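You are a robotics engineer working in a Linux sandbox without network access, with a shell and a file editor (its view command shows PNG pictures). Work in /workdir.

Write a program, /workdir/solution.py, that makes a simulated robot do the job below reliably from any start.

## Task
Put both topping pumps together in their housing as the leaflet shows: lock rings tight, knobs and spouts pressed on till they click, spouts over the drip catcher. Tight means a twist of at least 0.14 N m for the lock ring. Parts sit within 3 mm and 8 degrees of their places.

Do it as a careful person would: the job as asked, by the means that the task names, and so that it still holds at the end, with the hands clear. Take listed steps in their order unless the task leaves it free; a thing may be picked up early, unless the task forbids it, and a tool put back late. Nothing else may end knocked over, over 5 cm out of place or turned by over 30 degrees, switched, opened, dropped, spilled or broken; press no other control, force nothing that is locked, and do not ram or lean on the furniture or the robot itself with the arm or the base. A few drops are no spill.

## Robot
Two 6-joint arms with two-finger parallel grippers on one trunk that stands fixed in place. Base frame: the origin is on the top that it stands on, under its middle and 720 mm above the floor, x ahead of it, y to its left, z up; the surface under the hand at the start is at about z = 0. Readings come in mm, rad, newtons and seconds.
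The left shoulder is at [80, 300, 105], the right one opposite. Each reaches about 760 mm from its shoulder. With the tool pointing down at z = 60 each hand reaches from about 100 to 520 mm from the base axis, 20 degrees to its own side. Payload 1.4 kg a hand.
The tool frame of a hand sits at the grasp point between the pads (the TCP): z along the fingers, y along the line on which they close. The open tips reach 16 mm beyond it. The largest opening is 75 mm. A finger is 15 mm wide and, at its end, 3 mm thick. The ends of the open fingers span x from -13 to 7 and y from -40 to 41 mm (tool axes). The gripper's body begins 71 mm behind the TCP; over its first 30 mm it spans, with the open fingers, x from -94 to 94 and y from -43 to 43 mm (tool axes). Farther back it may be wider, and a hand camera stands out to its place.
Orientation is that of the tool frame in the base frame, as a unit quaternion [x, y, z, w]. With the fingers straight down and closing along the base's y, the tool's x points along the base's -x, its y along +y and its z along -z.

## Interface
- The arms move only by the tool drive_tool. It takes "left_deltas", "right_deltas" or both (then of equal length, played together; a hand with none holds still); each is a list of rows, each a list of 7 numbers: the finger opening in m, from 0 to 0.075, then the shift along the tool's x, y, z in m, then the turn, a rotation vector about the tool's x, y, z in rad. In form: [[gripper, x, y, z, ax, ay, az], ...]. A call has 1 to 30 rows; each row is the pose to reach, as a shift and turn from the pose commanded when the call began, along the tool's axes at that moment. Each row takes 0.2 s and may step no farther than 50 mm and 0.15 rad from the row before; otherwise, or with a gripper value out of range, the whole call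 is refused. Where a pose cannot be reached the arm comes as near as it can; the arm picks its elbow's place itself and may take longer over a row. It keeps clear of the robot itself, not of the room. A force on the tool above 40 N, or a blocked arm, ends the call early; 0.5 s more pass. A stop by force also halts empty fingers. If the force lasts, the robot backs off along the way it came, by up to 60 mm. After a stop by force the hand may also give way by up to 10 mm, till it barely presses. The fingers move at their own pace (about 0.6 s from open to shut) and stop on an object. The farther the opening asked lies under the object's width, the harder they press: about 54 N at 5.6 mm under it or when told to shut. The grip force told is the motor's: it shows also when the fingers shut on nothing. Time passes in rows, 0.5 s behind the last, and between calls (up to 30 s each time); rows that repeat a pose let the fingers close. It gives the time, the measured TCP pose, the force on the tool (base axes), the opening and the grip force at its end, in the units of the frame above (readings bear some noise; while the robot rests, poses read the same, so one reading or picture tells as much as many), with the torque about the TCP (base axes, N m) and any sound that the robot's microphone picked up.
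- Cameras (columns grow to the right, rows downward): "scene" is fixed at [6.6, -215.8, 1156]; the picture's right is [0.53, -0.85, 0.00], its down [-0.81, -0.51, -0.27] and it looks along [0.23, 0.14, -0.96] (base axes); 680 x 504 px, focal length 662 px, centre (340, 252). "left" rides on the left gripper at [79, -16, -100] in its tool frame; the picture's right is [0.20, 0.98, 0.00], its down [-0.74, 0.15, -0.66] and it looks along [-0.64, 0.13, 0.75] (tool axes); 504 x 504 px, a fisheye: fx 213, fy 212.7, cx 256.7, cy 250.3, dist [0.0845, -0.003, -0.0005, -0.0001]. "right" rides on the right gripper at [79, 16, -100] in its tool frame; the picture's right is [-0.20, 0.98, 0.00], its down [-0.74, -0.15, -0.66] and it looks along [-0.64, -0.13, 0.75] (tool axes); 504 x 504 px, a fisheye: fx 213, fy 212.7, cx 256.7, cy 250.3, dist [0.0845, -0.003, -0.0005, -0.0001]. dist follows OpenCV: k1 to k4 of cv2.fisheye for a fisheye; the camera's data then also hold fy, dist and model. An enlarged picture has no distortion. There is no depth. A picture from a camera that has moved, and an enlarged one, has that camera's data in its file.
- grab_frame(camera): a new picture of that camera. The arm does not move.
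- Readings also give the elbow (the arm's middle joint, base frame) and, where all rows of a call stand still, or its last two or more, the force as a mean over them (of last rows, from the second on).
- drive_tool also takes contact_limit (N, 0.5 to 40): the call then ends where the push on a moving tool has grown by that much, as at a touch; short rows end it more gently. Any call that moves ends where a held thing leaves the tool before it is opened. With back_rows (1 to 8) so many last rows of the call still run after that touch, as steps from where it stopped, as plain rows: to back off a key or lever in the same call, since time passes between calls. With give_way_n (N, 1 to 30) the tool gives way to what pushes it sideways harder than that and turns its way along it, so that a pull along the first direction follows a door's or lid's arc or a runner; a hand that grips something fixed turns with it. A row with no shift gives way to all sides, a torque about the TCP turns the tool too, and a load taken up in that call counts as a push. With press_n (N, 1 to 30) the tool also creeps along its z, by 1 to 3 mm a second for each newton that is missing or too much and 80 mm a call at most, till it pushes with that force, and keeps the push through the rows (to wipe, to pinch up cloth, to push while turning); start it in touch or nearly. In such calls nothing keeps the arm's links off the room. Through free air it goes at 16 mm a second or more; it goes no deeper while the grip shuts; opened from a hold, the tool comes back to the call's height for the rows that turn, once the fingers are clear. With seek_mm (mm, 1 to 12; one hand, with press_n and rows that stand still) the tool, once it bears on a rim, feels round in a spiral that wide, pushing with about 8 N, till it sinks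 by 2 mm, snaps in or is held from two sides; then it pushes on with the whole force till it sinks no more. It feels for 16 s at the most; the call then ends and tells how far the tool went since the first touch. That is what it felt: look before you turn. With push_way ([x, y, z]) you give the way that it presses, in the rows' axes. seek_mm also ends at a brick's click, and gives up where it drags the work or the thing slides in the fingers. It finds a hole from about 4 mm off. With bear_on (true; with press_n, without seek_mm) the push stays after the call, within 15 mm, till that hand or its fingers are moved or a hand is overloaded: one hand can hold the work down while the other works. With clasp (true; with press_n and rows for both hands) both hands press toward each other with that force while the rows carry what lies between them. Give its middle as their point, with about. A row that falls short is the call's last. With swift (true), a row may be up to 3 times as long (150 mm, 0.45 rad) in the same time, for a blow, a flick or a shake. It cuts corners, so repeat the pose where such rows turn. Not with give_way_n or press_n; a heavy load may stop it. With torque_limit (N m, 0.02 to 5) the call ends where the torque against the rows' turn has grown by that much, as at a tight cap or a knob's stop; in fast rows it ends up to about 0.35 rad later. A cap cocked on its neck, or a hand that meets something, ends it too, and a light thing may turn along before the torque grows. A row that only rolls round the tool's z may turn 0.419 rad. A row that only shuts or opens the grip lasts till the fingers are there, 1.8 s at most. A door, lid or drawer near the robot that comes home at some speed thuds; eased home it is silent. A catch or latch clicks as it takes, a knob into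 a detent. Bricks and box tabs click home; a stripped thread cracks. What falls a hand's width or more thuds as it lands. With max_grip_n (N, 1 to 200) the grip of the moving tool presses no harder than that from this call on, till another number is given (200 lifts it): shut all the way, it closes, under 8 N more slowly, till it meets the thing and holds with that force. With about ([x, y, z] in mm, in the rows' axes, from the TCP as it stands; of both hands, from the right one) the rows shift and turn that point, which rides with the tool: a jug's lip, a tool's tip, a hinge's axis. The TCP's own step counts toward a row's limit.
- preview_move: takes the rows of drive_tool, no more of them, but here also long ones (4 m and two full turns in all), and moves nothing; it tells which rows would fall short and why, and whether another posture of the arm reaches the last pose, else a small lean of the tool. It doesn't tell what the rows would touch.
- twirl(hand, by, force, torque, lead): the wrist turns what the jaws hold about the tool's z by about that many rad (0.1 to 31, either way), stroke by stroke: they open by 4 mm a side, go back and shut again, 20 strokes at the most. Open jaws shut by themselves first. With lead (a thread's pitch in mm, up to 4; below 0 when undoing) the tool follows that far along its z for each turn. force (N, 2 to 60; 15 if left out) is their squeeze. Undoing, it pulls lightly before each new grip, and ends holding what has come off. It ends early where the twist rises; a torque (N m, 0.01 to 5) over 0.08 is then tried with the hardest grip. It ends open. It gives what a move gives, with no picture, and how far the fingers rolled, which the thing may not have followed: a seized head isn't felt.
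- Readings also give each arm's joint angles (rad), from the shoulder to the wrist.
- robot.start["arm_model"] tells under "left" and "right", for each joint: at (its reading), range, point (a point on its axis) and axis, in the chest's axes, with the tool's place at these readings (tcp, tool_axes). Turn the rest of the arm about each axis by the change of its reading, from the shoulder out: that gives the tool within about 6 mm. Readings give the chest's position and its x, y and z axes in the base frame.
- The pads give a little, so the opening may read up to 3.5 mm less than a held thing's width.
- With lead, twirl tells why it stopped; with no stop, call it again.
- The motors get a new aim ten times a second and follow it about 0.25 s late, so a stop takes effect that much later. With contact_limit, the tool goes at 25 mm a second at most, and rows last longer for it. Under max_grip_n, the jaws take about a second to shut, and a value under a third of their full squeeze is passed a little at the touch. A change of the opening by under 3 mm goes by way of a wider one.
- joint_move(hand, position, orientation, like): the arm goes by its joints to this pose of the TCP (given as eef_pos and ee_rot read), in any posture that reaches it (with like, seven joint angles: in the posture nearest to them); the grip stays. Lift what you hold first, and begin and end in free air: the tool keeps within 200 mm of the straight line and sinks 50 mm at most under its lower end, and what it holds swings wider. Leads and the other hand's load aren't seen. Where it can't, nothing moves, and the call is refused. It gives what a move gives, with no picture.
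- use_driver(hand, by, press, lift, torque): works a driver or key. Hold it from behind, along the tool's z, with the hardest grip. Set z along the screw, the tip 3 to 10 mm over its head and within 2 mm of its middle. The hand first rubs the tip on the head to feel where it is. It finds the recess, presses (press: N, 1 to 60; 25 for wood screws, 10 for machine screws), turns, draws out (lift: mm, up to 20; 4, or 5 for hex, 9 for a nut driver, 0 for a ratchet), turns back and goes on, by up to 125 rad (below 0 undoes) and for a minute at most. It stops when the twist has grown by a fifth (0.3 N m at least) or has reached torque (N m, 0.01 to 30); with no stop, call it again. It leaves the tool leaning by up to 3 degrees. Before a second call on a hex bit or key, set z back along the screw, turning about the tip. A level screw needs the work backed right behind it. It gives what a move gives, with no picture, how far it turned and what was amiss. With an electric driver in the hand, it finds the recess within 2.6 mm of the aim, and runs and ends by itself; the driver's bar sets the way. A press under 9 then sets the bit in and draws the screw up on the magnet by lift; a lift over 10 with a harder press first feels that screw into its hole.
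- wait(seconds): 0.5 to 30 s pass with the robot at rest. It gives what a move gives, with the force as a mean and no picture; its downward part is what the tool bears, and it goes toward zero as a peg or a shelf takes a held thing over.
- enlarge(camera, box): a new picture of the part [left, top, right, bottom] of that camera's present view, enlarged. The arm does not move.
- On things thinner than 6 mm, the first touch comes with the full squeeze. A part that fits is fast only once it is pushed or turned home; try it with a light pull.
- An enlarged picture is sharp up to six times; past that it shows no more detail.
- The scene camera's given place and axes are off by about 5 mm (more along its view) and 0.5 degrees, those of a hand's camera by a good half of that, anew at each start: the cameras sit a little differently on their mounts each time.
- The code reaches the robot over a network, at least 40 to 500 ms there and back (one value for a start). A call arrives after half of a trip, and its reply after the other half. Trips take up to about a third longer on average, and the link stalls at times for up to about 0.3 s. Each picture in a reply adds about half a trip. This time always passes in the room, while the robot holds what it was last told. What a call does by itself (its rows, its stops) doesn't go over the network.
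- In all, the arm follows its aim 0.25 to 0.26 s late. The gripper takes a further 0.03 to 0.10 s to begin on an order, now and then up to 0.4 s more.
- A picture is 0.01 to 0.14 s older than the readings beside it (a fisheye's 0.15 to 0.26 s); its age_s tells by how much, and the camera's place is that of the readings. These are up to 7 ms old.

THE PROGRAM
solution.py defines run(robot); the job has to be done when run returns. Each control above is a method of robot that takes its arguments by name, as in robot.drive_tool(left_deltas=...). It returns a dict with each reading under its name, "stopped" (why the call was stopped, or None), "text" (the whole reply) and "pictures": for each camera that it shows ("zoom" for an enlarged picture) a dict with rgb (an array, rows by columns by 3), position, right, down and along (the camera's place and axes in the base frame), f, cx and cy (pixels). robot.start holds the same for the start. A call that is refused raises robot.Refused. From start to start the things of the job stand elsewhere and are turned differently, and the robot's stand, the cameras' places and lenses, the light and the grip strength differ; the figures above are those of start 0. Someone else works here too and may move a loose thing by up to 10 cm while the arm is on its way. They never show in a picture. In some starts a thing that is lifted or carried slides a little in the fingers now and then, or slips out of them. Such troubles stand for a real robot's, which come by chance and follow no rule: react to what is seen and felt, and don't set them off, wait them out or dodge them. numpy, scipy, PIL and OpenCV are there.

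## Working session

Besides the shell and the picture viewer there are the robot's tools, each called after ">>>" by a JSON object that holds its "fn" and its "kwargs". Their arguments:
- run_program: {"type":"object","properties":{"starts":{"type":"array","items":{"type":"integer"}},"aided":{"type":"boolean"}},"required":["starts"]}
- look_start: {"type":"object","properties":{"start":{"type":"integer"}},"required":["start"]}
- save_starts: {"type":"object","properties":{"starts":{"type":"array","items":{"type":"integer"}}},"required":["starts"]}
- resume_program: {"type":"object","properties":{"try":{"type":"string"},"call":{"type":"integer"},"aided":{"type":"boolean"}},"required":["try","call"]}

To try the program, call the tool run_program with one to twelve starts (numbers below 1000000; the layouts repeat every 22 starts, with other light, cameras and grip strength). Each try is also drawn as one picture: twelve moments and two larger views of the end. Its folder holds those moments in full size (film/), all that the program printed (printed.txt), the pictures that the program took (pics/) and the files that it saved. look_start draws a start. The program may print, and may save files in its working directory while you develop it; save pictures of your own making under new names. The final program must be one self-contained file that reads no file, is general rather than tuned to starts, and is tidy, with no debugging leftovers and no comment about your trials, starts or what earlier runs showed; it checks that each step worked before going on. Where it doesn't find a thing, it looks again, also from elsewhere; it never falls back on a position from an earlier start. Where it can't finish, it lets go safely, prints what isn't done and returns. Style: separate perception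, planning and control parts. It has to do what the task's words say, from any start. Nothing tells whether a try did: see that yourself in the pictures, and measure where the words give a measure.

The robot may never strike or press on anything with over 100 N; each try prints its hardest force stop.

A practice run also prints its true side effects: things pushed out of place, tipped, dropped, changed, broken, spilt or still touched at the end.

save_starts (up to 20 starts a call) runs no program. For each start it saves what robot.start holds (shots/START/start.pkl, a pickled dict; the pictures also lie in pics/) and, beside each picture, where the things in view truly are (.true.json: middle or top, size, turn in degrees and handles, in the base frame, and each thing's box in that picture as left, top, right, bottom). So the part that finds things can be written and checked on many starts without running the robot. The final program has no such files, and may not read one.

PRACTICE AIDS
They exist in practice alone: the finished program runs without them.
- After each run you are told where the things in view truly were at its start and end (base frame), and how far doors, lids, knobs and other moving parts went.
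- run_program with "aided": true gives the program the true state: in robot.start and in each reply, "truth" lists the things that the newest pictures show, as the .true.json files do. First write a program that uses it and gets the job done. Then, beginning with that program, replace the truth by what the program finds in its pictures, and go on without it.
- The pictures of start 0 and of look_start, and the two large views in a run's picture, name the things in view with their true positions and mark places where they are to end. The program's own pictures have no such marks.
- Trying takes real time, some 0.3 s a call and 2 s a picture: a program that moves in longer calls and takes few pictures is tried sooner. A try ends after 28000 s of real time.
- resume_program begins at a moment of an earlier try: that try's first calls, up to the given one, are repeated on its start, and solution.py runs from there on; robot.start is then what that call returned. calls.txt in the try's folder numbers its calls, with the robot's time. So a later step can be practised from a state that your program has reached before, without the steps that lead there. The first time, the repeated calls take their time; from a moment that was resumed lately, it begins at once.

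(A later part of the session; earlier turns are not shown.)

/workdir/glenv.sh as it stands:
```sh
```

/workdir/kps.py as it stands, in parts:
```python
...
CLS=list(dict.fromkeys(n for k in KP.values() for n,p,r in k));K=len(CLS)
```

```bash
cd /workdir; cat src/1_perception.py
```

```text
# ======================================================================================================
# PERCEPTION
# ======================================================================================================

class Detector:
    """A U-shaped network that finds the marks in a picture that is free of local stretch."""

    LAYERS = [(3, 12, 16), (3, 64, 32), (3, 32, 48), (1, 192, 64), (3, 64, 32), (3, 32, 64), (1, 256, 64),
              (3, 64, 48), (3, 48, 64), (1, 256, 48), (3, 48, 32), (3, 32, 48), (1, 48, 256), (3, 64, 48),
              (3, 48, 64), (1, 64, 256), (3, 64, 32), (3, 32, 64), (3, 64, 32), (3, 32, 64), (1, 64, 192),
              (3, 48, 32), (3, 32, 48), (1, 48, 96), (1, 96, len(MARKS)), (1, 96, 4 * len(MARKS))]

    def __init__(self):
        data, at, self.layers = lzma.decompress(base64.b64decode(WEIGHTS)), 0, []
        for size, inputs, outputs in self.LAYERS:
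            count = size * size * inputs * outputs
            scale, bias = np.frombuffer(data, "<f4", 2 * outputs, at).reshape(2, -1)
            weights = np.frombuffer(data, "i1", count, at + 8 * outputs).reshape(-1, outputs)
            self.layers.append((size, weights * scale, bias))
            at += 8 * outputs + count

    def features(self, rgb):
        layers = iter(self.layers)

        def linear(x):
            size, weights, bias = next(layers)
            h, w = x.shape[:2]
            if size == 3:
                padded = np.pad(x, ((1, 1), (1, 1), (0, 0)))
                x = np.lib.stride_tricks.sliding_window_view(padded, (3, 3, x.shape[2]))
            return (x.reshape(h * w, -1) @ weights + bias).reshape(h, w, -1)

        def layer(x):
            return np.maximum(linear(x), 0)

        def refine(x):
            return x + linear(layer(x / np.sqrt((x * x).mean(2, keepdims=True) + 0.05)))

        def fold(x):
            h, w = x.shape[0] // 2, x.shape[1] // 2
            return x.reshape(h, 2, w, -1).swapaxes(1, 2).reshape(h, w, -1)

        def unfold(x):
            h, w = x.shape[:2]
            return x.reshape(h, w, 2, -1).swapaxes(1, 2).reshape(2 * h, 2 * w, -1)

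        fine = layer(layer(fold(layer(fold((np.sqrt(rgb.astype("f4") / 255 + 0.03) - 0.7) * 4)))))
        middle = refine(linear(fold(fine)))
        coarse = refine(linear(fold(middle)))
        coarse = refine(coarse + unfold(linear(refine(linear(fold(coarse))))))
        middle = refine(refine(middle + unfold(linear(coarse))))
        fine = fine + unfold(linear(middle))
        features = layer(fine + linear(layer(fine)))
        return features, linear(features)

    def find(self, rgb):
        """For each mark seen: its number, pixel, pixel error, mm per pixel and likelihood."""
        features, heat = self.features(np.pad(rgb, ((0, -rgb.shape[0] % 32), (0, -rgb.shape[1] % 32), (0, 0)), "edge"))
        heat = 1 / (1 + np.exp(-heat.clip(-30, 30)))
        mass = heat[1:, 1:] + heat[1:, :-1] + heat[:-1, 1:] + heat[:-1, :-1]
        row, column, mark = np.nonzero((mass > 0.1) & (mass == cv2.dilate(mass, np.ones((3, 3)))))
        rows, columns = row[:, None] + [0, 0, 1, 1], column[:, None] + [0, 1, 0, 1]
        _, weights, bias = self.layers[-1]
        out = (features[rows, columns] @ weights + bias).reshape(-1, 4, len(MARKS), 4)[np.arange(len(mark)), :, mark]
        out[..., :2] += np.stack([columns, rows], -1)
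        total = mass[row, column, mark]
        out = (out * heat[rows, columns, mark[:, None], None]).sum(1) / total[:, None]
        return mark, out[:, :2] * 4 + 1.5, 0.05 + np.exp(out[:, 2]), np.exp(out[:, 3]), np.minimum(total, 1)


SIGHTING = np.dtype([("mark", int), ("view", int), ("origin", float, 3), ("ray", float, 3), ("blur", float),
                     ("range", float), ("trust", float)])


def camera_pose(picture):
    axes = np.array([picture["right"], picture["down"], picture["along"]]).T
    return rigid(Rotation.from_matrix(axes).as_matrix(), picture["position"])


def lens_radius(picture, angle):
    """How far from the picture's centre, in focal lengths, a ray at this angle to the axis lands."""
    if picture.get("model") == "fisheye":
        return angle * (1 + sum(k * angle ** (2 * i + 2) for i, k in enumerate(picture["dist"])))
    return np.tan(np.minimum(angle, 1.5))


def lens(picture):
    return np.array([picture["f"], picture.get("fy", picture["f"])]), np.array([picture["cx"], picture["cy"]]) - 0.5


def pixels_of(picture, points):
    focal, centre = lens(picture)
    angle = np.arctan2(norm(points[..., :2], axis=-1), points[..., Z])
    return centre + focal * unit(points[..., :2]) * lens_radius(picture, angle)[..., None]


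def rays_of(picture, pixels):
    focal, centre = lens(picture)
    plane, angles = (pixels - centre) / focal, np.linspace(0, 1.5, 1500)
    angle = np.interp(norm(plane, axis=-1), lens_radius(picture, angles), angles)[..., None]
    return np.concatenate([unit(plane) * np.sin(angle), np.cos(angle)], -1)


def in_picture(picture, points, border=0):
    pixels = pixels_of(picture, points)
    inside = (pixels > border) & (pixels < np.array(picture["rgb"].shape[1::-1]) - 1 - border)
    return inside.all(-1) & (unit(points)[..., Z] > 0.45 + border / 250)


def unstretched(picture):
    """The picture as a stereographic fisheye would show it, so that a ball is round everywhere."""
    if picture.get("model") == "fisheye":
        return picture
    height, width = picture["rgb"].shape[:2]
    out = dict(picture, model="fisheye", dist=[1 / 12, 1 / 120])
    outline = pixels_of(out, rays_of(picture, np.mgrid[0:width:9j, 0:height:9j].reshape(2, -1).T))
    out["cx"], out["cy"] = [picture["cx"], picture["cy"]] - outline.min(0)
    grid = np.stack(np.meshgrid(*[np.arange(int(n)) for n in np.ptp(outline, axis=0)]), -1)
    out["rgb"] = cv2.remap(picture["rgb"], pixels_of(picture, rays_of(out, grid)).astype("f4"), None,
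                           cv2.INTER_CUBIC, borderMode=cv2.BORDER_REPLICATE)
    return out


class View:
    """One picture: its marks as rays, and where the camera stood."""

    def __init__(self, number, camera, picture, detector, joints, opening):
        self.number, self.camera, self.picture = number, camera, picture
        self.joints, self.opening = joints, opening
        self.given = self.pose = camera_pose(picture)
        self.own = np.zeros(6)   # what the calibration leaves unexplained, in standard deviations
        self.matches = {}        # thing -> (its marks, their sightings)
        round_picture = unstretched(picture)
        mark, pixel, error, scale, trust = detector.find(round_picture["rgb"])
        seen = np.zeros(len(mark), SIGHTING)
        seen["mark"], seen["view"], seen["trust"], seen["ray"] = mark, number, trust, rays_of(round_picture, pixel)
        pixel_angle = (1 + seen["ray"][:, Z]) / 2 / picture["f"]
        seen["blur"], seen["range"] = 1.6 * error * pixel_angle / np.sqrt(trust), scale / pixel_angle
        self.seen = seen[in_picture(picture, seen["ray"], 4)]

    def sightings(self, of=None):
        """In base axes: the marks that no thing accounts for, and those of the given one."""
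        free = np.ones(len(self.seen), bool)
        for thing, (_, sightings) in self.matches.items():
            free[sightings] = thing is of
        return placed(self.seen[free], self.pose)

    def covers(self, point):
        return in_picture(self.picture, carry(inv(self.pose), point[None]), 15)[0]


def placed(sightings, pose):
    sightings = sightings.copy()
    sightings["origin"], sightings["ray"] = carry(pose, sightings["origin"]), sightings["ray"] @ pose[:3, :3].T
    return sightings


def agreement(points, sightings, slack):
    """From 0 to 1: how well each point lies on its sighting's ray, at the distance that its size suggests."""
    offset = points - sightings["origin"]
    along = np.maximum(np.einsum("...i,...i", offset, sightings["ray"]), 1)
    aside = (np.einsum("...i,...i", offset, offset) - along ** 2) / (slack ** 2 + (2 * sightings["blur"] * along) ** 2)
    amiss = (np.log(along / sightings["range"]) / RANGE_DOUBT[sightings["mark"]]) ** 2
    return np.exp(-0.5 * np.minimum(aside + amiss ** 2, 60))


def lever(offsets):
    """How points at these offsets move under a small step of their frame (n x 3 x 6)."""
    return np.concatenate([np.broadcast_to(np.eye(3), (len(offsets), 3, 3)), np.cross(offsets[:, None], np.eye(3))], -1)


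def ray_errors(points, sightings, slack=0.0):
    """The matrices that weigh a point's distance from its ray, less for strays, and those distances."""
    offset, ray = points - sightings["origin"], sightings["ray"]
    spread = np.sqrt((sightings["blur"] * norm(offset, axis=1)) ** 2 + 0.25 ** 2 + slack ** 2)
    weigh = (np.eye(3) - ray[:, :, None] * ray[:, None]) / spread[:, None, None]
    weigh /= np.sqrt(1 + ((weigh @ offset[..., None]) ** 2).sum(1, keepdims=True) / 5)
    return weigh, (weigh @ offset[..., None])[..., 0]


def best_pairs(points, marks, sightings, slack):
    """Points and sightings that are each other's best match, and how well they agree."""
    if not len(sightings) or not len(points):
        return np.zeros(0, int), np.zeros(0, int), np.zeros(0)
    table = agreement(points[:, None], sightings, slack) * (marks[:, None] == sightings["mark"])
    merit = table * np.sqrt(sightings["trust"])
    i, j = np.nonzero((table > 0.05) & (merit == merit.max(0)) & (merit == merit.max(1, keepdims=True)))
    return i, j, table[i, j]


def fit_pose(shape, pose, sightings, prior, slacks=(8, 8, 5, 3, 2, 1.5, 1.5)):
    """Fits a thing to sightings, with prior(pose) giving further equations. Gives the pose and each mark's support."""
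    sightings = sightings[np.isin(sightings["mark"], shape.mark_ids)]
    by_view = [sightings[sightings["view"] == view] for view in np.unique(sightings["view"])]
    for slack in slacks:
        points, (rows, values), support = carry(pose, shape.marks), prior(pose), np.zeros(len(shape.marks))
        for seen in by_view:
            i, j, agree = best_pairs(points, shape.mark_ids, seen, slack)
            weigh, error = ray_errors(points[i], seen[j], (slack - 1.5) / 3)
            rows = np.vstack([rows, (weigh @ lever(points[i] - pose[:3, 3])).reshape(-1, 6)])
            values = np.r_[values, -error.ravel()]
            support[i] += agree * seen["trust"][j]
        pose = nudged(pose, np.linalg.solve(rows.T @ rows + np.diag([1e-3] * 3 + [2] * 3), rows.T @ values))
    return pose, support


def near_to(expected, spread):
    """The prior that a pose lies within the given spreads of the expected one."""
    return lambda pose: (np.diag(1 / np.array(spread)), step_between(pose, expected) / spread)


def gripped(tool, in_hand):
    """The prior of a held part: it sits in the fingers as before, unless it is clearly seen to have slid."""
    def prior(pose):
        implied = pose @ inv(in_hand)
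        error = to_step(inv(tool) @ implied)
        rows = np.kron(np.eye(2), tool[:3, :3].T) @ np.vstack([lever((implied - pose)[None, :3, 3])[0], np.eye(6)[3:]])
        spread = np.hypot([1.6, 1, 1.6, 0.015, 0.045, 0.02], error / 2)
        return rows / spread[:, None], -error / spread
    return prior


def slips(in_hand):
    """A part's pose in the fingers, and those into which it may have pivoted on the pads or rolled between them."""
    axes = [np.eye(3)[Y]] + [axis for axis in in_hand[:3, Y:3].T if abs(axis[Y]) < 0.3]
    turns = [0 * UP] + [angle * axis for axis in axes for angle in (0.25, -0.25, 0.5, -0.5, 0.8, -0.8)]
    return shift(z=8) @ to_pose(np.c_[np.zeros((len(turns), 3)), turns]) @ shift(z=-8) @ in_hand


class SceneCamera:
    """How the fixed camera differs from its given place."""
    SPREAD = np.array([8, 8, 12, 0.012, 0.012, 0.012])

    def __init__(self):
        self.values = np.zeros(6)

    def pose(self, view, values, own):
        return view.given @ to_pose((values + 0.002 * own) * self.SPREAD)


class HandCamera:
    """How an arm and its camera differ from their readings."""
    SPREAD = np.array([[0.02, 0.02, 0.02, 0.04, 0.04, 0.04],       # each joint's zero,
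                       [0.01, 0.01, 0.01, 0.01, 0.01, 0.01],       # the error that grows with its angle,
                       [0.0, 0.1, 0.1, 0.1, 0.1, 0.1],             # and its sag;
                       [3, 3, 3, 0.007, 0.007, 0.007],             # the seats of the camera,
                       [5, 5, 4, 0.006, 0.006, 0.006]]             # of the shoulder,
                      + [[0.5] * 3 + [0.002] * 3] * 6)             # and of the other links and the tool
    PLAY = np.array([0.0015, 0.0015, 0.0015, 0.003, 0.003, 0.003])
    MIDDLE = np.array([0, 0.3, 1.5, 1.0, 0, 0])

    def __init__(self, hand, mount):
        self.hand, self.given_mount, self.values = hand, mount, np.zeros(self.SPREAD.size)

    def errors(self, values):
        return values.reshape(values.shape[:-1] + (-1, 6)) * self.SPREAD

    @property
    def mount(self):
        return self.given_mount @ to_pose(self.errors(self.values)[3])

    def links(self, joints, values=None, own=0):
        """Where the links and the tool truly are at these readings."""
        errors = self.errors(self.values if values is None else values)
        zero, growth, sag = np.moveaxis(errors[..., :3, :], -2, 0)
        true = joints + zero + growth * (joints - self.MIDDLE) + sag * self.burden(joints) + own * self.PLAY
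        flaws = to_pose(errors[..., 4:, :].reshape(-1, 6)).reshape(errors.shape[:-2] + (7, 4, 4))
        return link_poses(self.hand, true, flaws)

    @staticmethod
    def burden(joints):
        """The arm's own weight on each joint, to scale."""
        upper, fore, hand = np.moveaxis(np.cumsum(joints[..., 1:4], -1), -1, 0)
        wrist = np.sin(hand) * (0.5 + 0.5 * np.cos(joints[..., 4]))
        elbow = wrist + 3.5 * np.sin(fore - 0.24)
        return np.stack([0 * hand, (elbow + 6 * np.sin(upper)) / 80, elbow / 80, wrist / 10,
                         0.05 * np.cos(hand) * np.sin(joints[..., 4]), 0 * hand], -1)

    def pose(self, view, values, own):
        return self.links(view.joints, values, own)[-1] @ self.given_mount @ to_pose(self.errors(values)[..., 3, :])

    def fingertip_equations(self, view):
        """What the fingertips in a view tell about the camera's seat."""
        tips = np.outer([-1, 1], [0, view.opening / 2 + 1.2, 0]) + [0, 0, 16]
        seen = placed(view.seen, self.mount)
        i, j, _ = best_pairs(tips, np.full(2, MARKS.index("fingertip")), seen, 3)
        weigh, error = ray_errors(tips[i], seen[j], 1)
        rows = np.zeros((3 * len(i),) + self.SPREAD.shape)
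        slopes = -weigh @ lever(tips[i] - self.mount[:3, 3]) @ np.kron(np.eye(2), self.mount[:3, :3])
        rows[:, 3] = slopes.reshape(-1, 6) * self.SPREAD[3]
        return rows.reshape(-1, self.SPREAD.size), -error.ravel()

    def solve(self, tools):
        """The readings at which the tool truly has these poses."""
        joints = wanted = solve_joints(self.hand, tools)
< truncated lines 296-413 >
...    return prior

    def prior(self, thing):
        return near_to(*thing.belief) if thing.belief else self.resting(thing.shape)

    def landmarks(self, view):
        """The marks of all things that stood still since this view: owners, numbers, kinds of mark, places."""
        things = [thing for thing in self.things if thing.since <= view.number and not thing.hand]
        return (np.array([thing for thing in things for _ in thing.shape.marks], object),
                np.array([i for thing in things for i in range(len(thing.shape.marks))], int),
                np.array([mark for thing in things for mark in thing.shape.mark_ids], int),
                np.vstack([carry(thing.pose, thing.shape.marks) for thing in things] + [np.zeros((0, 3))]))

    def locate(self, view):
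        """Sets a view's pose from the calibration; gives its slopes by the shared and the view's own values."""
        camera = self.cameras[view.camera]
        values = np.r_[camera.values, view.own]
        values = np.vstack([values, values + 1e-4 * np.eye(len(values))])
        poses = camera.pose(view, values[:, :-6], values[:, -6:])
        view.pose = poses[0]
        return step_between(poses[0], poses[1:]).T / 1e-4

    def register(self, view):
        """Matches a view's marks to the known things, however unsure the camera's pose still is."""
        view.own, view.matches = np.zeros(6), {}
        slopes = self.locate(view)
        doubt = slopes[:, :-6] @ self.doubt[view.camera] @ slopes[:, :-6].T + 2 * slopes[:, -6:] @ slopes[:, -6:].T
        doubt += np.diag([1] * 3 + [1e-5] * 3)
        _, _, marks, points = self.landmarks(view)
        seen = view.sightings()
        i, j = np.nonzero(marks[:, None] == seen["mark"])
        levers = lever(points[i] - view.pose[:3, 3])
        near = agreement(points[i], seen[j], 1.3 * np.sqrt(np.einsum("nij,jk,nik->n", levers, doubt, levers))) > 0.1
        points, seen, levers = points[i[near]], seen[j[near]], levers[near]
        if len(points) < 3:
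            return
        weigh, error = ray_errors(points, seen, 1e3)
        rows = weigh @ levers
        normal, pull = 3e5 * np.swapaxes(rows, 1, 2) @ rows, 3e5 * np.einsum("nij,ni->nj", rows, error)
        picks = self.random.choice(len(points), (400, 3), p=seen["trust"] / seen["trust"].sum())
        steps = np.linalg.solve(normal[picks].sum(1) + inv(doubt), pull[picks].sum(1)[..., None])[..., 0]
        steps[0] = 0
        poses = nudged(view.pose, steps)
        votes = agreement(carry(view.pose @ inv(poses), points), seen, 2.5) @ seen["trust"]
        view.pose = poses[np.argmax(votes - 0.1 * ((steps @ inv(doubt)) * steps).sum(1))]
        self.match(view, 3)
        view.own = np.linalg.lstsq(slopes[:, -6:], step_between(poses[0], view.pose))[0]

    def match(self, view, slack=1.5):
        owners, numbers, marks, points = self.landmarks(view)
        i, j, _ = best_pairs(points, marks, placed(view.seen, view.pose), slack)
        view.matches = {thing: (numbers[i][owners[i] == thing], j[owners[i] == thing])
                        for thing in dict.fromkeys(owners[i])}

    def adjust(self, rounds=3):
        """Bundle adjustment of the things, the calibration and each view, matching the marks anew each round."""
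        for slack in np.linspace(1, 0, rounds):
            system = self.memory.extended(self.views)
            for name, camera in self.cameras.items():
                system.add([name], np.eye(len(camera.values)), -camera.values)
            for thing in self.things:
                system.add([thing], np.diag([0.01] * 3 + [1] * 3), np.zeros(6))
                if thing.shape.symmetry == 0:
                    system.add([thing], np.r_[0, 0, 0, 1e3 * thing.pose[:3, Z]][None], np.zeros(1))
                if not thing.hand:
                    system.add([thing], *self.prior(thing)(thing.pose))
            for view in self.views:
                self.add_equations(system, view, slack)
            doubt = inv(system.normal)
            step = doubt @ system.pull
            self.memory.pull -= self.memory.normal @ step[:len(self.memory.pull)]
            for name, camera in self.cameras.items():
                columns = system.columns([name])
                camera.values, self.doubt[name] = camera.values + step[columns], doubt[np.ix_(columns, columns)]
            for thing in self.things:
                thing.pose = nudged(thing.pose, step[system.columns([thing])])
            for view in self.views:
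                view.own = view.own + step[system.columns([view])]
                self.locate(view)
                self.match(view, 1.5 + slack)

    def add_equations(self, system, view, slack):
        """A view's equations in its camera's values, its own, and the steps of the things that it shows."""
        system.add([view], np.eye(6), -view.own)
        if view.opening is not None:
            system.add([view.camera], *self.cameras[view.camera].fingertip_equations(view))
        if not view.matches:
            return
        slopes = self.locate(view)
        points = [carry(thing.pose, thing.shape.marks[i]) for thing, (i, _) in view.matches.items()]
        seen = placed(view.seen[np.concatenate([j for _, j in view.matches.values()])], view.pose)
        weigh, error = ray_errors(np.vstack(points), seen, slack)
        by_thing = block_diag(*[lever(p - thing.pose[:3, 3]).reshape(-1, 6) for p, thing in zip(points, view.matches)])
        rows = np.concatenate([-lever(np.vstack(points) - view.pose[:3, 3]) @ slopes,
                               by_thing.reshape(len(seen), 3, -1)], -1)
        system.add([view.camera, view, *view.matches], (weigh @ rows).reshape(3 * len(seen), -1), -error.ravel())

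    def propose(self, kind, sightings):
        """The best place for a loose thing of this kind among these sightings, and its support."""
        shape, best, to_beat = SHAPES[kind], (None, 0.0), 0.0
        clear = sightings[np.isin(sightings["mark"], shape.mark_ids) & (sightings["trust"] > 0.2)]
        for pose in rough_poses(kind, clear)[:4]:
            pose, support = fit_pose(shape, pose, sightings, self.resting(shape))
            varied = (support > 0.25).sum() >= min(len(support), 5 if len(support) > 8 else 3 - shape.flat)
            merit = np.sqrt(1 + 3 * support).sum()
            if kind in LOOKALIKE and fit_pose(SHAPES[LOOKALIKE[kind]], pose, sightings, self.resting(shape))[1][0] > support[0]:
                continue
            if varied and support.sum() > enough_support(shape) and merit > to_beat and not self.occupied(shape, pose):
                best, to_beat = (pose, support.sum()), 1.02 * merit
        return best

    def hints(self, kind):
        """Up to three places where stray marks of a kind of thing gather."""
        seen = sightings_in(self.views)
        seen = seen[np.isin(seen["mark"], SHAPES[kind].mark_ids) & (seen["ray"][:, Z] < -0.2)]
        spots, found = np.array([at_height(sighting, 25.0)[0] for sighting in seen]).reshape(-1, 3), []
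        votes = agreement(spots[:, None], seen, 30) @ seen["trust"] * on_table(spots)
        while len(found) < 3 and votes.max(initial=0) > 0.6:
            found.append(spots[votes.argmax()])
            votes *= norm(spots - found[-1], axis=1) > 110
        return found

    def occupied(self, shape, pose):
        """Whether a thing with this pose would lie within one of another kind."""
        middle = carry(pose, shape.middle[None])
        return any(solid_distance(carry(inv(other.pose), middle), other.shape.solids)[0] < (other.shape.radius < 80)
                   for other in self.things if other.shape is not shape and not (shape.flat or other.shape.flat))

    def discover(self, views, kinds=SHAPES):
        """Adds the things that are still missing, as far as these views show them."""
        for kind in kinds:
            while kind in self.missing():
                pose, _ = self.propose(kind, sightings_in(views))
                if pose is None:
                    break
                self.admit(Thing(kind, pose, views[0].number))
                for view in views:
                    self.match(view, 3)

    def revise(self, views):
        """Follows the things that these views show somewhere else than before. Gives them."""
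        moved = []
        for thing in self.things:
            if thing.fitted or thing.hand or not any(view.covers(thing.middle) for view in views):
                continue
            seen = sightings_in(views, thing)
            seen = seen[norm(np.cross(thing.middle - seen["origin"], seen["ray"]), axis=1) < 140 + 2 * thing.shape.radius]
            to_beat = 1.5 * support_for(thing, views) + 0.3
            if seen["trust"] @ np.isin(seen["mark"], thing.shape.mark_ids) < to_beat:
                continue
            pose, support = self.propose(thing.kind, seen)
            if support > to_beat and norm(carry(pose, thing.shape.middle[None]) - thing.middle) < 140 + thing.shape.radius:
                motion = pose @ inv(thing.pose)
                for part in self.things:
                    if part.fitted and thing.kind == "housing":
                        self.loosen(part, motion @ part.pose, SEATED, views[0].number)
                self.loosen(thing, pose, since=views[0].number)
                moved.append(thing)
                for view in views:
                    self.match(view, 3)
        return moved

    def follow(self, part, views, guesses):
        """Fits a part that isn't on the table. Gives each mark's support.

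        Each guess is a pose and a prior; the first is the expected one."""
        seen = sightings_in(views, part)
        part.pose, best = fit_pose(part.shape, guesses[0][0], seen, guesses[0][1], (4, 4, 3, 2, 1.5, 1.5))
        to_beat = 1.3 * best.sum() + 0.8
        for pose, prior in guesses:
            pose, support = fit_pose(part.shape, pose, seen, prior, FAR_SLACKS)
            if support.sum() > to_beat:
                part.pose, best, to_beat = pose, support, 1.1 * support.sum()
        for view in views:
            i, j, _ = best_pairs(carry(part.pose, part.shape.marks), part.shape.mark_ids, placed(view.seen, view.pose), 3)
            if part.hand:
                view.seen = np.delete(view.seen, j)
            self.match(view)
        return best

    def astray(self, part, seat, play, views, evidence):
        """The pose of a part that these views show off its seat with so much evidence, or None."""
        shape, seen = part.shape, sightings_in(views, part)
        seen = seen[norm(np.cross(part.middle - seen["origin"], seen["ray"]), axis=1) < 250]
        seated = fit_pose(shape, seat, seen, near_to(seat, np.array(SEATED) / 10), (0.6 * play,))[1].sum()
        near, near_support = fit_pose(shape, seat, seen, near_to(seat, ADRIFT), FAR_SLACKS)
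        for pose, support in sorted([(near, near_support.sum() + 0.3), self.propose(part.kind, seen)], key=lambda p: -p[1]):
            if support > 1.6 * seated + evidence:
                return pose
        return None


LOOKALIKE = {"brown knob": "red knob", "red knob": "brown knob"}
FAR_SLACKS = (20, 20, 14, 10, 8, 5, 3, 2, 1.5, 1.5)
# How far a part in the housing may be from where it is expected: three shifts and three turns.
SEATED = (1.5, 1.5, 1.0, 0.01, 0.01, 0.02)
SCREWED = (1.5, 1.5, 3.0, 0.01, 0.01, 0.02)
SWIVELLING = (1.5, 1.5, 1.0, 0.01, 0.01, 0.5)
ADRIFT = (5.0, 5.0, 5.0, 0.1, 0.1, 0.1)


def sightings_in(views, of=None):
    return np.concatenate([view.sightings(of) for view in views] + [np.zeros(0, SIGHTING)])


def support_for(thing, views):
    """About how many of its marks these views show where they should be."""
    support = 0.0
    for view in views:
        seen = view.sightings(thing)
        _, j, agree = best_pairs(carry(thing.pose, thing.shape.marks), thing.shape.mark_ids, seen, 1.5)
        support += agree @ seen["trust"][j]
    return support


def at_height(sighting, heights):
    return sighting["origin"] + np.outer((heights - sighting["origin"][Z]) / sighting["ray"][Z], sighting["ray"])


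def enough_support(shape):
    return min(0.65 * len(shape.marks), 2.2)


def on_table(points):
    return (points[..., X] > -150) & (points[..., X] < 700) & (abs(points[..., Y]) < 900)


def rough_poses(kind, sightings):
    """Poses of a thing for which many of these sightings vote, the best first."""
    shape, (turns, odds) = SHAPES[kind], trial_turns(kind)
    marks = carry(turns, shape.marks)
    heights = marks[..., Z] - carry(turns, shape.hull)[..., Z].min(1, keepdims=True)
    seeds, trials = sightings[sightings["ray"][:, Z] < -0.1], []
    rank = 3 * seeds["trust"] - seeds["ray"][:, Z]
    for _ in range(min(len(seeds), 9)):
        seed = seeds[rank.argmax()]
        rank[rank.argmax()] = -np.inf
        rank -= 0.5 * (seeds["mark"] == seed["mark"])
        ray = at_height(seed, np.arange(0, 270, 3.0))
        others = sightings[(sightings["mark"] == seed["mark"]) & (sightings["view"] != seed["view"])]
        crossing = ray[(agreement(ray[:, None], others, 3) @ others["trust"]).argmax(), Z]
        near = sightings[norm(np.cross(ray[::20, None] - sightings["origin"], sightings["ray"]), axis=2).min(0)
                         < 2 * shape.radius + 30]
        i, j = np.nonzero(shape.mark_ids[:, None] == near["mark"])
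        groups = np.flatnonzero(np.diff(i, prepend=-1) | np.diff(near["view"][j], prepend=-1))
        for k in np.flatnonzero(shape.mark_ids == seed["mark"]):
            for height in (heights[:, k] + 3, np.maximum(heights[:, k], crossing)):
                origins = at_height(seed, height) - marks[:, k]
                agree = agreement(marks[:, i] + origins[:, None], near[j], 4 + shape.radius / 12)
                votes = np.maximum.reduceat(agree * near["trust"][j], groups, axis=1).sum(1) * odds * on_table(origins)
                trials.append((votes.max(), shift(*origins[votes.argmax()]) @ turns[votes.argmax()]))
    poses = []
    for votes, pose in sorted(trials, key=lambda trial: -trial[0]):
        points = carry(pose, shape.marks)
        new = all(norm(points[:, None] - carry(other, shape.marks), axis=2).min(1).max() > 6 for other in poses)
        if new and votes > 0.4 * enough_support(shape):
            poses.append(pose)
    return poses


@cache
def trial_turns(kind):
    """Orientations to try for a thing, and how much each is to be expected."""
    shape = SHAPES[kind]
    ups = list(shape.rests)
    if len(shape.marks) == 1:
        return np.eye(4)[None], np.ones(1)
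    if not shape.flat:
        ups += [(turn(Z, side) @ turn(Y, tilt))[:3, Z] for tilt in (0.1, 0.45, 0.9, 1.35, 1.8, 2.25)
                for side in np.arange(1 if shape.symmetry == 0 else 10) * PI / 5]
    turns = turn(Z, np.arange(24) * PI / 12) @ np.array([levelling(up) for up in ups])[:, None]
    odds = [0.65 if i >= len(shape.rests) else 1 if up[Z] == ups[0][Z] else 0.8 for i, up in enumerate(ups)]
    return turns.reshape(-1, 4, 4), np.repeat(odds, 24)
```

```bash
cd /workdir; python3 -c "
from kps import CLS
print(list(enumerate(CLS)))"; cat label.py
```

```text
[(0, 'ball'), (1, 'spring end'), (2, 'rod tip'), (3, 'piston'), (4, 'ring top'), (5, 'ring foot'), (6, 'brown cap'), (7, 'knob foot'), (8, 'red cap'), (9, 'stub'), (10, 'collar'), (11, 'first bend'), (12, 'second bend'), (13, 'nozzle'), (14, 'neck'), (15, 'socket'), (16, 'barrel foot'), (17, 'lid front'), (18, 'lid back'), (19, 'jar rim'), (20, 'jar foot'), (21, 'catcher corner'), (22, 'outer corner'), (23, 'inner corner'), (24, 'tray corner'), (25, 'brown label'), (26, 'red label'), (27, 'board corner'), (28, 'cup'), (29, 'ball seat'), (30, 'spring peg'), (31, 'plunger seat'), (32, 'spout seat'), (33, 'spout rest'), (34, 'step 1'), (35, 'step 4'), (36, 'step 7'), (37, 'step 10'), (38, 'plan view'), (39, 'fingertip')]
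"label.py RUN:START... [-v]: labels the real pictures of aided harness runs -> data/rRUN.pkl   (. ./glenv.sh first)"
from rl import *
import synth,sol,glr,kin
from synth import MESH,KP,CLS,PG,loc,WK
from OpenGL.GL import *
from sol import carry,inv,norm,unit,SHAPES,lean
from harness import NAME
KIND={'left board':'blue','right board':'teal','brown knob':'brown','red knob':'red'};N=640;TG=glr.Target(N,N,3);rng=np.random.default_rng(0)
for k in('blue','teal'): MESH[k]=[glr.Mesh(synth.models.build(k),synth.MATS)]
det=sol.Detector()
def check(v,truth):
    "per thing: 1 good, 0 wrong, None unknown"
    P={}
    for i,(k,T,h,f) in enumerate(v['things']):
        m=carry(T,SHAPES[k].middle[None])[0];c=[u for u in truth if u['name']==NAME.get(k)]
        if c:
            u=min(c,key=lambda u:norm(u['centre']-m))
            if norm(u['centre']-m)<60 or len(c)==2: P[i]=(m,np.array(u['centre']),u)
    ok=[None]*len(v['things'])
    if len(P)<4: return ok,[]
    a,b=[np.array([p[k] for p in P.values()]) for k in(0,1)];A=np.c_[(b-b.mean(0))/300,np.ones(len(b))];w=np.ones(len(a))
    for k in range(10):
        G=np.linalg.solve(A.T@(w[:,None]*A)+np.diag([.02,.02,.3,1e-6]),A.T@(w[:,None]*(a-b)));e=norm(a-b-A@G,axis=1);w=1/(1+(e/max(1.5,20*.6**k))**2)
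    for (i,(m,c,u)),e in zip(P.items(),e):
        k,T=v['things'][i][:2];d=np.degrees(lean(T));dt=0 if k=='ball' else min(abs(d-u['tilt']),abs(180-d-u['tilt']) if k=='spring' else 999)
        ok[i]=int(e<(3.5 if k=='spout' else 2.6) and dt<(3 if SHAPES[k].radius>40 and k!='spout' else 6))
    return ok,[u for u in truth if all(u is not p[2] or not ok[i] for i,p in P.items())]
def labels(p,v,ok,cams,stray):
    O=[(KIND.get(k,k),T) for k,T,h,f in v['things']];ok=list(ok)
    for h,(q,w) in v['tools'].items():
        F=cams[h].links(q);G=v['pose']@inv(v['mount']) if h==v['cam'] else F[-1]
        O+=[('palm',G),('finger',G@synth.tr(0,w/2,0)),('finger',G@np.diag([1.,-1,1,1])@synth.tr(0,w/2,0)),('l4',F[3]),('l3',F[2]),('l2',F[1]),('base',synth.tr(60,kin.BASE[h][1],0))]+[('cam'+h,G)]*(h!=v['cam'])
        ok+=[int(h==v['cam'])]*(len(O)-len(ok))
    O.append(('mast',np.eye(4)));H,W=p['rgb'].shape[:2];R=sol.rays_of(p,np.array([[W/2,H/2],[0,0],[W,0],[0,H],[W,H]]));a=min(np.arccos((R[1:]@R[0]).min()),1.1)
    C=v['pose']@inv(sol.levelling(R[0]));fp=N/2/np.tan(a);Ci=inv(C);TG.use();glUseProgram(PG);glUniformMatrix4fv(loc(PG,'VP'),1,True,(glr.proj(fp,N/2,N/2,N,N)@Ci).astype('f4'))
    for i,(k,T) in enumerate(O): glUniformMatrix4fv(loc(PG,'M'),1,True,T.astype('f4'));glUniform1f(loc(PG,'id'),i+1);MESH[k][0].draw()
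    ids=TG.read(0)[...,3];D=TG.read(1)[...,3];L=[]
    for i,(k,T) in enumerate(O):
        for name,pt,rho in KP.get(k,[]):
            P=carry(T,np.array([pt],float));Xc=carry(inv(v['pose']),P)[0];X=carry(Ci,P)[0];uo=sol.pixels_of(p,Xc)
            if X[2]<25 or (uo<-30).any() or (uo>[W+30,H+30]).any(): continue
            sc=(norm(Xc)+Xc[2])/2/p['f'];up=fp*X[:2]/X[2]+(N-1)/2;s=X[2]/fp;a,b=np.clip(up-rho/s*1.5,0,N).astype(int),np.clip(up+rho/s*1.5+2,0,N).astype(int);y,x=np.nonzero(ids[a[1]:b[1],a[0]:b[0]]==i+1);y+=a[1];x+=a[0];z=D[y,x]
            vis=(((x-(N-1)/2)*z/fp-X[0])**2+((y-(N-1)/2)*z/fp-X[1])**2+(z-X[2])**2<rho*rho).sum()*s*s*unit(X)[2]/(np.pi*rho*rho)
            if not ok[i] or not sol.in_picture(p['raw'],Xc,1): L.append((CLS.index(name),*uo,sc,-int(min(7,1+5/sc)),0))
            elif vis>.025 and sc<5: L.append((CLS.index(name),*uo,sc,vis>.09 and sc<2.8,WK[k]*(1+2*(i<len(v['things']) and bool(v['things'][i][2] or v['things'][i][3])))))
            elif sc<5: L.append((CLS.index(name),*uo,sc,0,0))
    lost=v['unsure']|{k for k,s in SHAPES.items() if sum(t[0]==k for t in v['things'])<s.count}|{k for k in NAME for u in stray if u['name']==NAME[k]}
    return np.float32(L).reshape(-1,6),{c for k in lost for c in SHAPES[k].mark_ids}
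for run in [a for a in sys.argv[1:] if a[0]!='-']:
    import harness
    d=rundir(run);C=calls(run);V=[v for v in stream(d+'/views.pkl') if v['call'] in C and C[v['call']][1]!='start' and v['call']<int(os.environ.get('UPTO',1e9))];cams=harness.load(max(glob.glob(d+'/ck*.pkl'),key=os.path.getmtime)).world.cameras;out=[];S={}
    import leaffit
    if V[0]['call']<45: LF,_,q=leaffit.fit([(pic(run,C[v['call']]),v['pose']) for v in V if v['call']<45],([T[0,3] for k,T,h,f in V[-1]['things'] if k=='right board'][0]+260,[T[1,3] for k,T,h,f in V[-1]['things'] if k=='housing'][0]));print('leaflet',_[:3].round(),round(q,2),end=' ')
    else: LF,q=[T for k,T,h,f in V[-1]['things'] if k=='leaflet'][0],0
    col={}
    for v in V[:60]:
        p=pic(run,C[v['call']])
        for k,T,h,f in v['things']:
            x=carry(inv(v['pose'])@T,np.array([[0,0,22.]]))[0]
            if 'knob' in k and sol.in_picture(p,x,5):
                u=sol.pixels_of(p,x).astype(int);c=np.median(p['rgb'][u[1]-3:u[1]+4,u[0]-3:u[0]+4].reshape(-1,3),0)
                if c[0]>1.3*c[2]+20: col.setdefault(k,[]).append((c[1]-c[2])/(c[0]-c[2]))
    print({k[:3]:round(float(np.median(c)),2) for k,c in col.items()},end=' ');ren={k:'brown knob' if np.median(c)>.21 else 'red knob' for k,c in col.items()}
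    for v in V: v['things']=[(ren.get(t[0],t[0]),*t[1:]) for t in v['things']]
    for v in V: v['things']=[t for t in v['things'] if t[0]!='leaflet']+[('leaflet',LF,None,False)]
    for v in V:
        raw=pic(run,C[v['call']]);v['ok'],v['stray']=check(v,C[v['call']][3].get('truth') or []);seen=sol.placed(sol.View(0,'',raw,det,None,None).seen,v['pose']);v['fit']=0
        for k,T,h,f in v['things']:
            i,j,ag=sol.best_pairs(carry(T,SHAPES[k].marks),SHAPES[k].mark_ids,seen,1.5);S.setdefault(k,[]).append((*carry(T,SHAPES[k].marks).ravel(),ag@seen['trust'][j]));v['fit']+=ag@seen['trust'][j]
    S={k:np.array(s) for k,s in S.items()}
    for v in V:
        if v['fit']<2.5: continue
        v['ok'][-1]=1 if q>.085 else None;v['unsure']=set()
        for i,(k,T,h,f) in enumerate(v['things']):
            if v['ok'][i] is None: s=S[k];s=np.sort(s[abs(s[:,:-1]-carry(T,SHAPES[k].marks).ravel()).max(1)<2.5,-1])[-3:];v['ok'][i]=int(s.sum()>min(1.1*len(SHAPES[k].marks),5));v['unsure']|=set() if v['ok'][i] or f and k in('ball','spring') else {k}
        raw=pic(run,C[v['call']]);p=dict(sol.unstretched(raw),raw=raw);L,lost=labels(p,v,v['ok'],cams,v['stray']);w=L[:,5]*(L[:,4]>0)/np.maximum(L[:,3],.5)**2;hw=np.array(p['rgb'].shape[1::-1])
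        for k in range(3):
            if w.sum()<.3 or hw.min()<240: break
            c=np.clip(L[rng.choice(len(L),p=w/w.sum()),1:3]+rng.uniform(-60,60,2)-120,0,hw-240).astype(int);M=L[:,:5].copy();M[:,1:3]-=c;w=w*np.where((abs(M[:,1:3]-120)<100).all(1),.02,1)
            M=np.vstack([M[(abs(M[:,1:3]-120)<150).all(1)],np.float32([(c_,120,120,1,-60) for c_ in lost]).reshape(-1,5)]);out.append((np.ascontiguousarray(p['rgb'][c[1]:c[1]+240,c[0]:c[0]+240]),M))
    print(run,len(V),'views',len(out),'crops',int(sum((L[:,4]>0).sum() for _,L in out)),'labels',flush=True)
    if '-v' in sys.argv:
        from mont import mont
        mont([synth.draw(out[i][0],(lambda L:L[L[:,4]>0])(out[i][1]),1.5) for i in rng.permutation(len(out))[:12]],'/tmp/m.png',4)
    else: pickle.dump([(cv2.imencode('.jpg',im[...,::-1],[cv2.IMWRITE_JPEG_QUALITY,95,cv2.IMWRITE_JPEG_SAMPLING_FACTOR,cv2.IMWRITE_JPEG_SAMPLING_FACTOR_444])[1].tobytes(),L) for im,L in out],open(f'/workdir/data/r{os.path.basename(d)}.pkl','wb'))
```

```bash
cd /workdir; sed -n 294,416p src/1_perception.py
```

```text
        """The readings at which the tool truly has these poses."""
        joints = wanted = solve_joints(self.hand, tools)
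        for _ in range(3):
            joints = joints + wanted - solve_joints(self.hand, self.links(joints)[-1])
        return joints


class Equations:
    """Normal equations in the steps of several unknowns, each known by a key."""

    def __init__(self, sizes):
        self.sizes, total = dict(sizes), sum(sizes.values())
        self.normal, self.pull = np.zeros((total, total)), np.zeros(total)

    def columns(self, keys):
        ends = dict(zip(self.sizes, np.cumsum(list(self.sizes.values()))))
        return np.concatenate([np.arange(ends[key] - self.sizes[key], ends[key]) for key in keys])

    def extended(self, keys):
        """A copy with a further pose among its unknowns for each key."""
        other, n = Equations(self.sizes | dict.fromkeys(keys, 6)), len(self.pull)
        other.normal[:n, :n], other.pull[:n] = self.normal, self.pull
        return other

    def add(self, keys, rows, values):
        columns = self.columns(keys)
        self.normal[np.ix_(columns, columns)] += rows.T @ rows
        self.pull[columns] += rows.T @ values

    def eliminate(self, key):
        """Takes an unknown out, and keeps what it tells about the others."""
        gone, kept = self.columns([key]), self.columns([other for other in self.sizes if other is not key])
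        tie = self.normal[np.ix_(gone, kept)]
        gain = np.linalg.solve(self.normal[np.ix_(gone, gone)] + 1e-4 * np.eye(6), tie).T
        self.normal, self.pull = self.normal[np.ix_(kept, kept)] - gain @ tie, self.pull[kept] - gain @ self.pull[gone]
        self.normal = (self.normal + self.normal.T) / 2
        del self.sizes[key]


class World:
    """All that the pictures have shown: where the things are, and where the cameras and hands truly were."""

    def __init__(self, mounts):
        self.detector = Detector()
        self.cameras = {"scene": SceneCamera(), **{hand: HandCamera(hand, mounts[hand]) for hand in HANDS}}
        self.doubt = {name: np.eye(len(camera.values)) for name, camera in self.cameras.items()}
        self.memory = Equations({name: len(camera.values) for name, camera in self.cameras.items()})
        self.things, self.views = [], []
        self.count = self.last_loss = 0   # the number of views so far, and when a thing was last lost
        self.random = np.random.default_rng(0)

    def all(self, kind):
        return [thing for thing in self.things if thing.kind == kind]

    def missing(self):
        return [kind for kind, shape in SHAPES.items() if len(self.all(kind)) < shape.count]

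    def add_view(self, camera, picture, joints=None, opening=None):
        view = View(self.count, camera, picture, self.detector, joints, opening)
        self.count += 1
        self.views.append(view)
        self.register(view)
        return view

    def remember(self, keep=0):
        """Boils all but the newest views down to equations."""
        while len(self.views) > keep:
            view = self.views.pop(0)
            self.memory = self.memory.extended([view])
            self.add_equations(self.memory, view, 0.3)
            self.memory.eliminate(view)

    def loosen(self, thing, pose=None, spread=None, since=None):
        """The thing has moved, or may have: earlier pictures no longer hold it. Without a spread it rests."""
        self.memory.add([thing], *self.prior(thing)(thing.pose))
        self.memory.eliminate(thing)
        self.memory = self.memory.extended([thing])
        thing.pose = thing.pose if pose is None else pose
        thing.belief = spread and (thing.pose, spread)
        thing.since = self.count if since is None else since
        for view in self.views:
            view.matches.pop(thing, None)

    def admit(self, thing):
        self.things.append(thing)
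        self.memory = self.memory.extended([thing])

    def forget(self, thing):
        self.loosen(thing)
        self.memory.eliminate(thing)
        self.things.remove(thing)
        self.last_loss = self.count

    def shelves(self):
        """The surfaces above the table that a part may lie on: each a pose and a solid."""
        return ([(board.pose, board.shape.solids[0]) for board in self.all("left board") + self.all("right board")]
                + [(body.pose, body.shape.solids[1]) for body in self.all("body") if body.fitted])

    def floor(self, points):
        """The height of what is under each point."""
        height = np.zeros(points.shape[:-1])
        for pose, solid in self.shelves():
            over = (abs(carry(inv(pose), points)[..., :2] - solid[:2]) < solid[3:5]).all(-1)
            height[over] = pose[Z, 3] + solid[Z] + solid[3 + Z]
        return height

    def resting(self, shape):
        """The prior of a loose thing: it touches what is under it, and mostly rests in one of its usual ways."""
        def prior(pose):
            hull = carry(pose, shape.hull)
            foot = hull[hull[:, Z] < hull[:, Z].min() + 1]
            floors = self.floor(np.vstack([foot + (x, y, 0) for x in (-4, 4) for y in (-4, 4)])) * (not shape.flat)
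            drops = floors - foot[:, Z].mean()
            rows = np.vstack([lever(foot - pose[:3, 3]).mean(0)[Z], np.eye(6)[3:5]])
            values = np.r_[drops[abs(drops).argmin()], np.cross(shape.nearest_rest(pose), UP)[:2]]
            astride = np.ptp(self.floor(hull[hull[:, Z] < hull[:, Z].min() + 10.5])) > 0
            tilt = 1e-4 if len(shape.marks) == 1 else np.hypot(0.12 if astride else 0.008, norm(values[1:]) / 1.8)
            spread = np.array([0.02, 1e-4, 1e-4] if shape.flat else [np.hypot(0.5, min(values[0], 0) / 1.8), tilt, tilt])
            return rows / spread[:, None], values / spread
        return prior

    def prior(self, thing):
        return near_to(*thing.belief) if thing.belief else self.resting(thing.shape)
```

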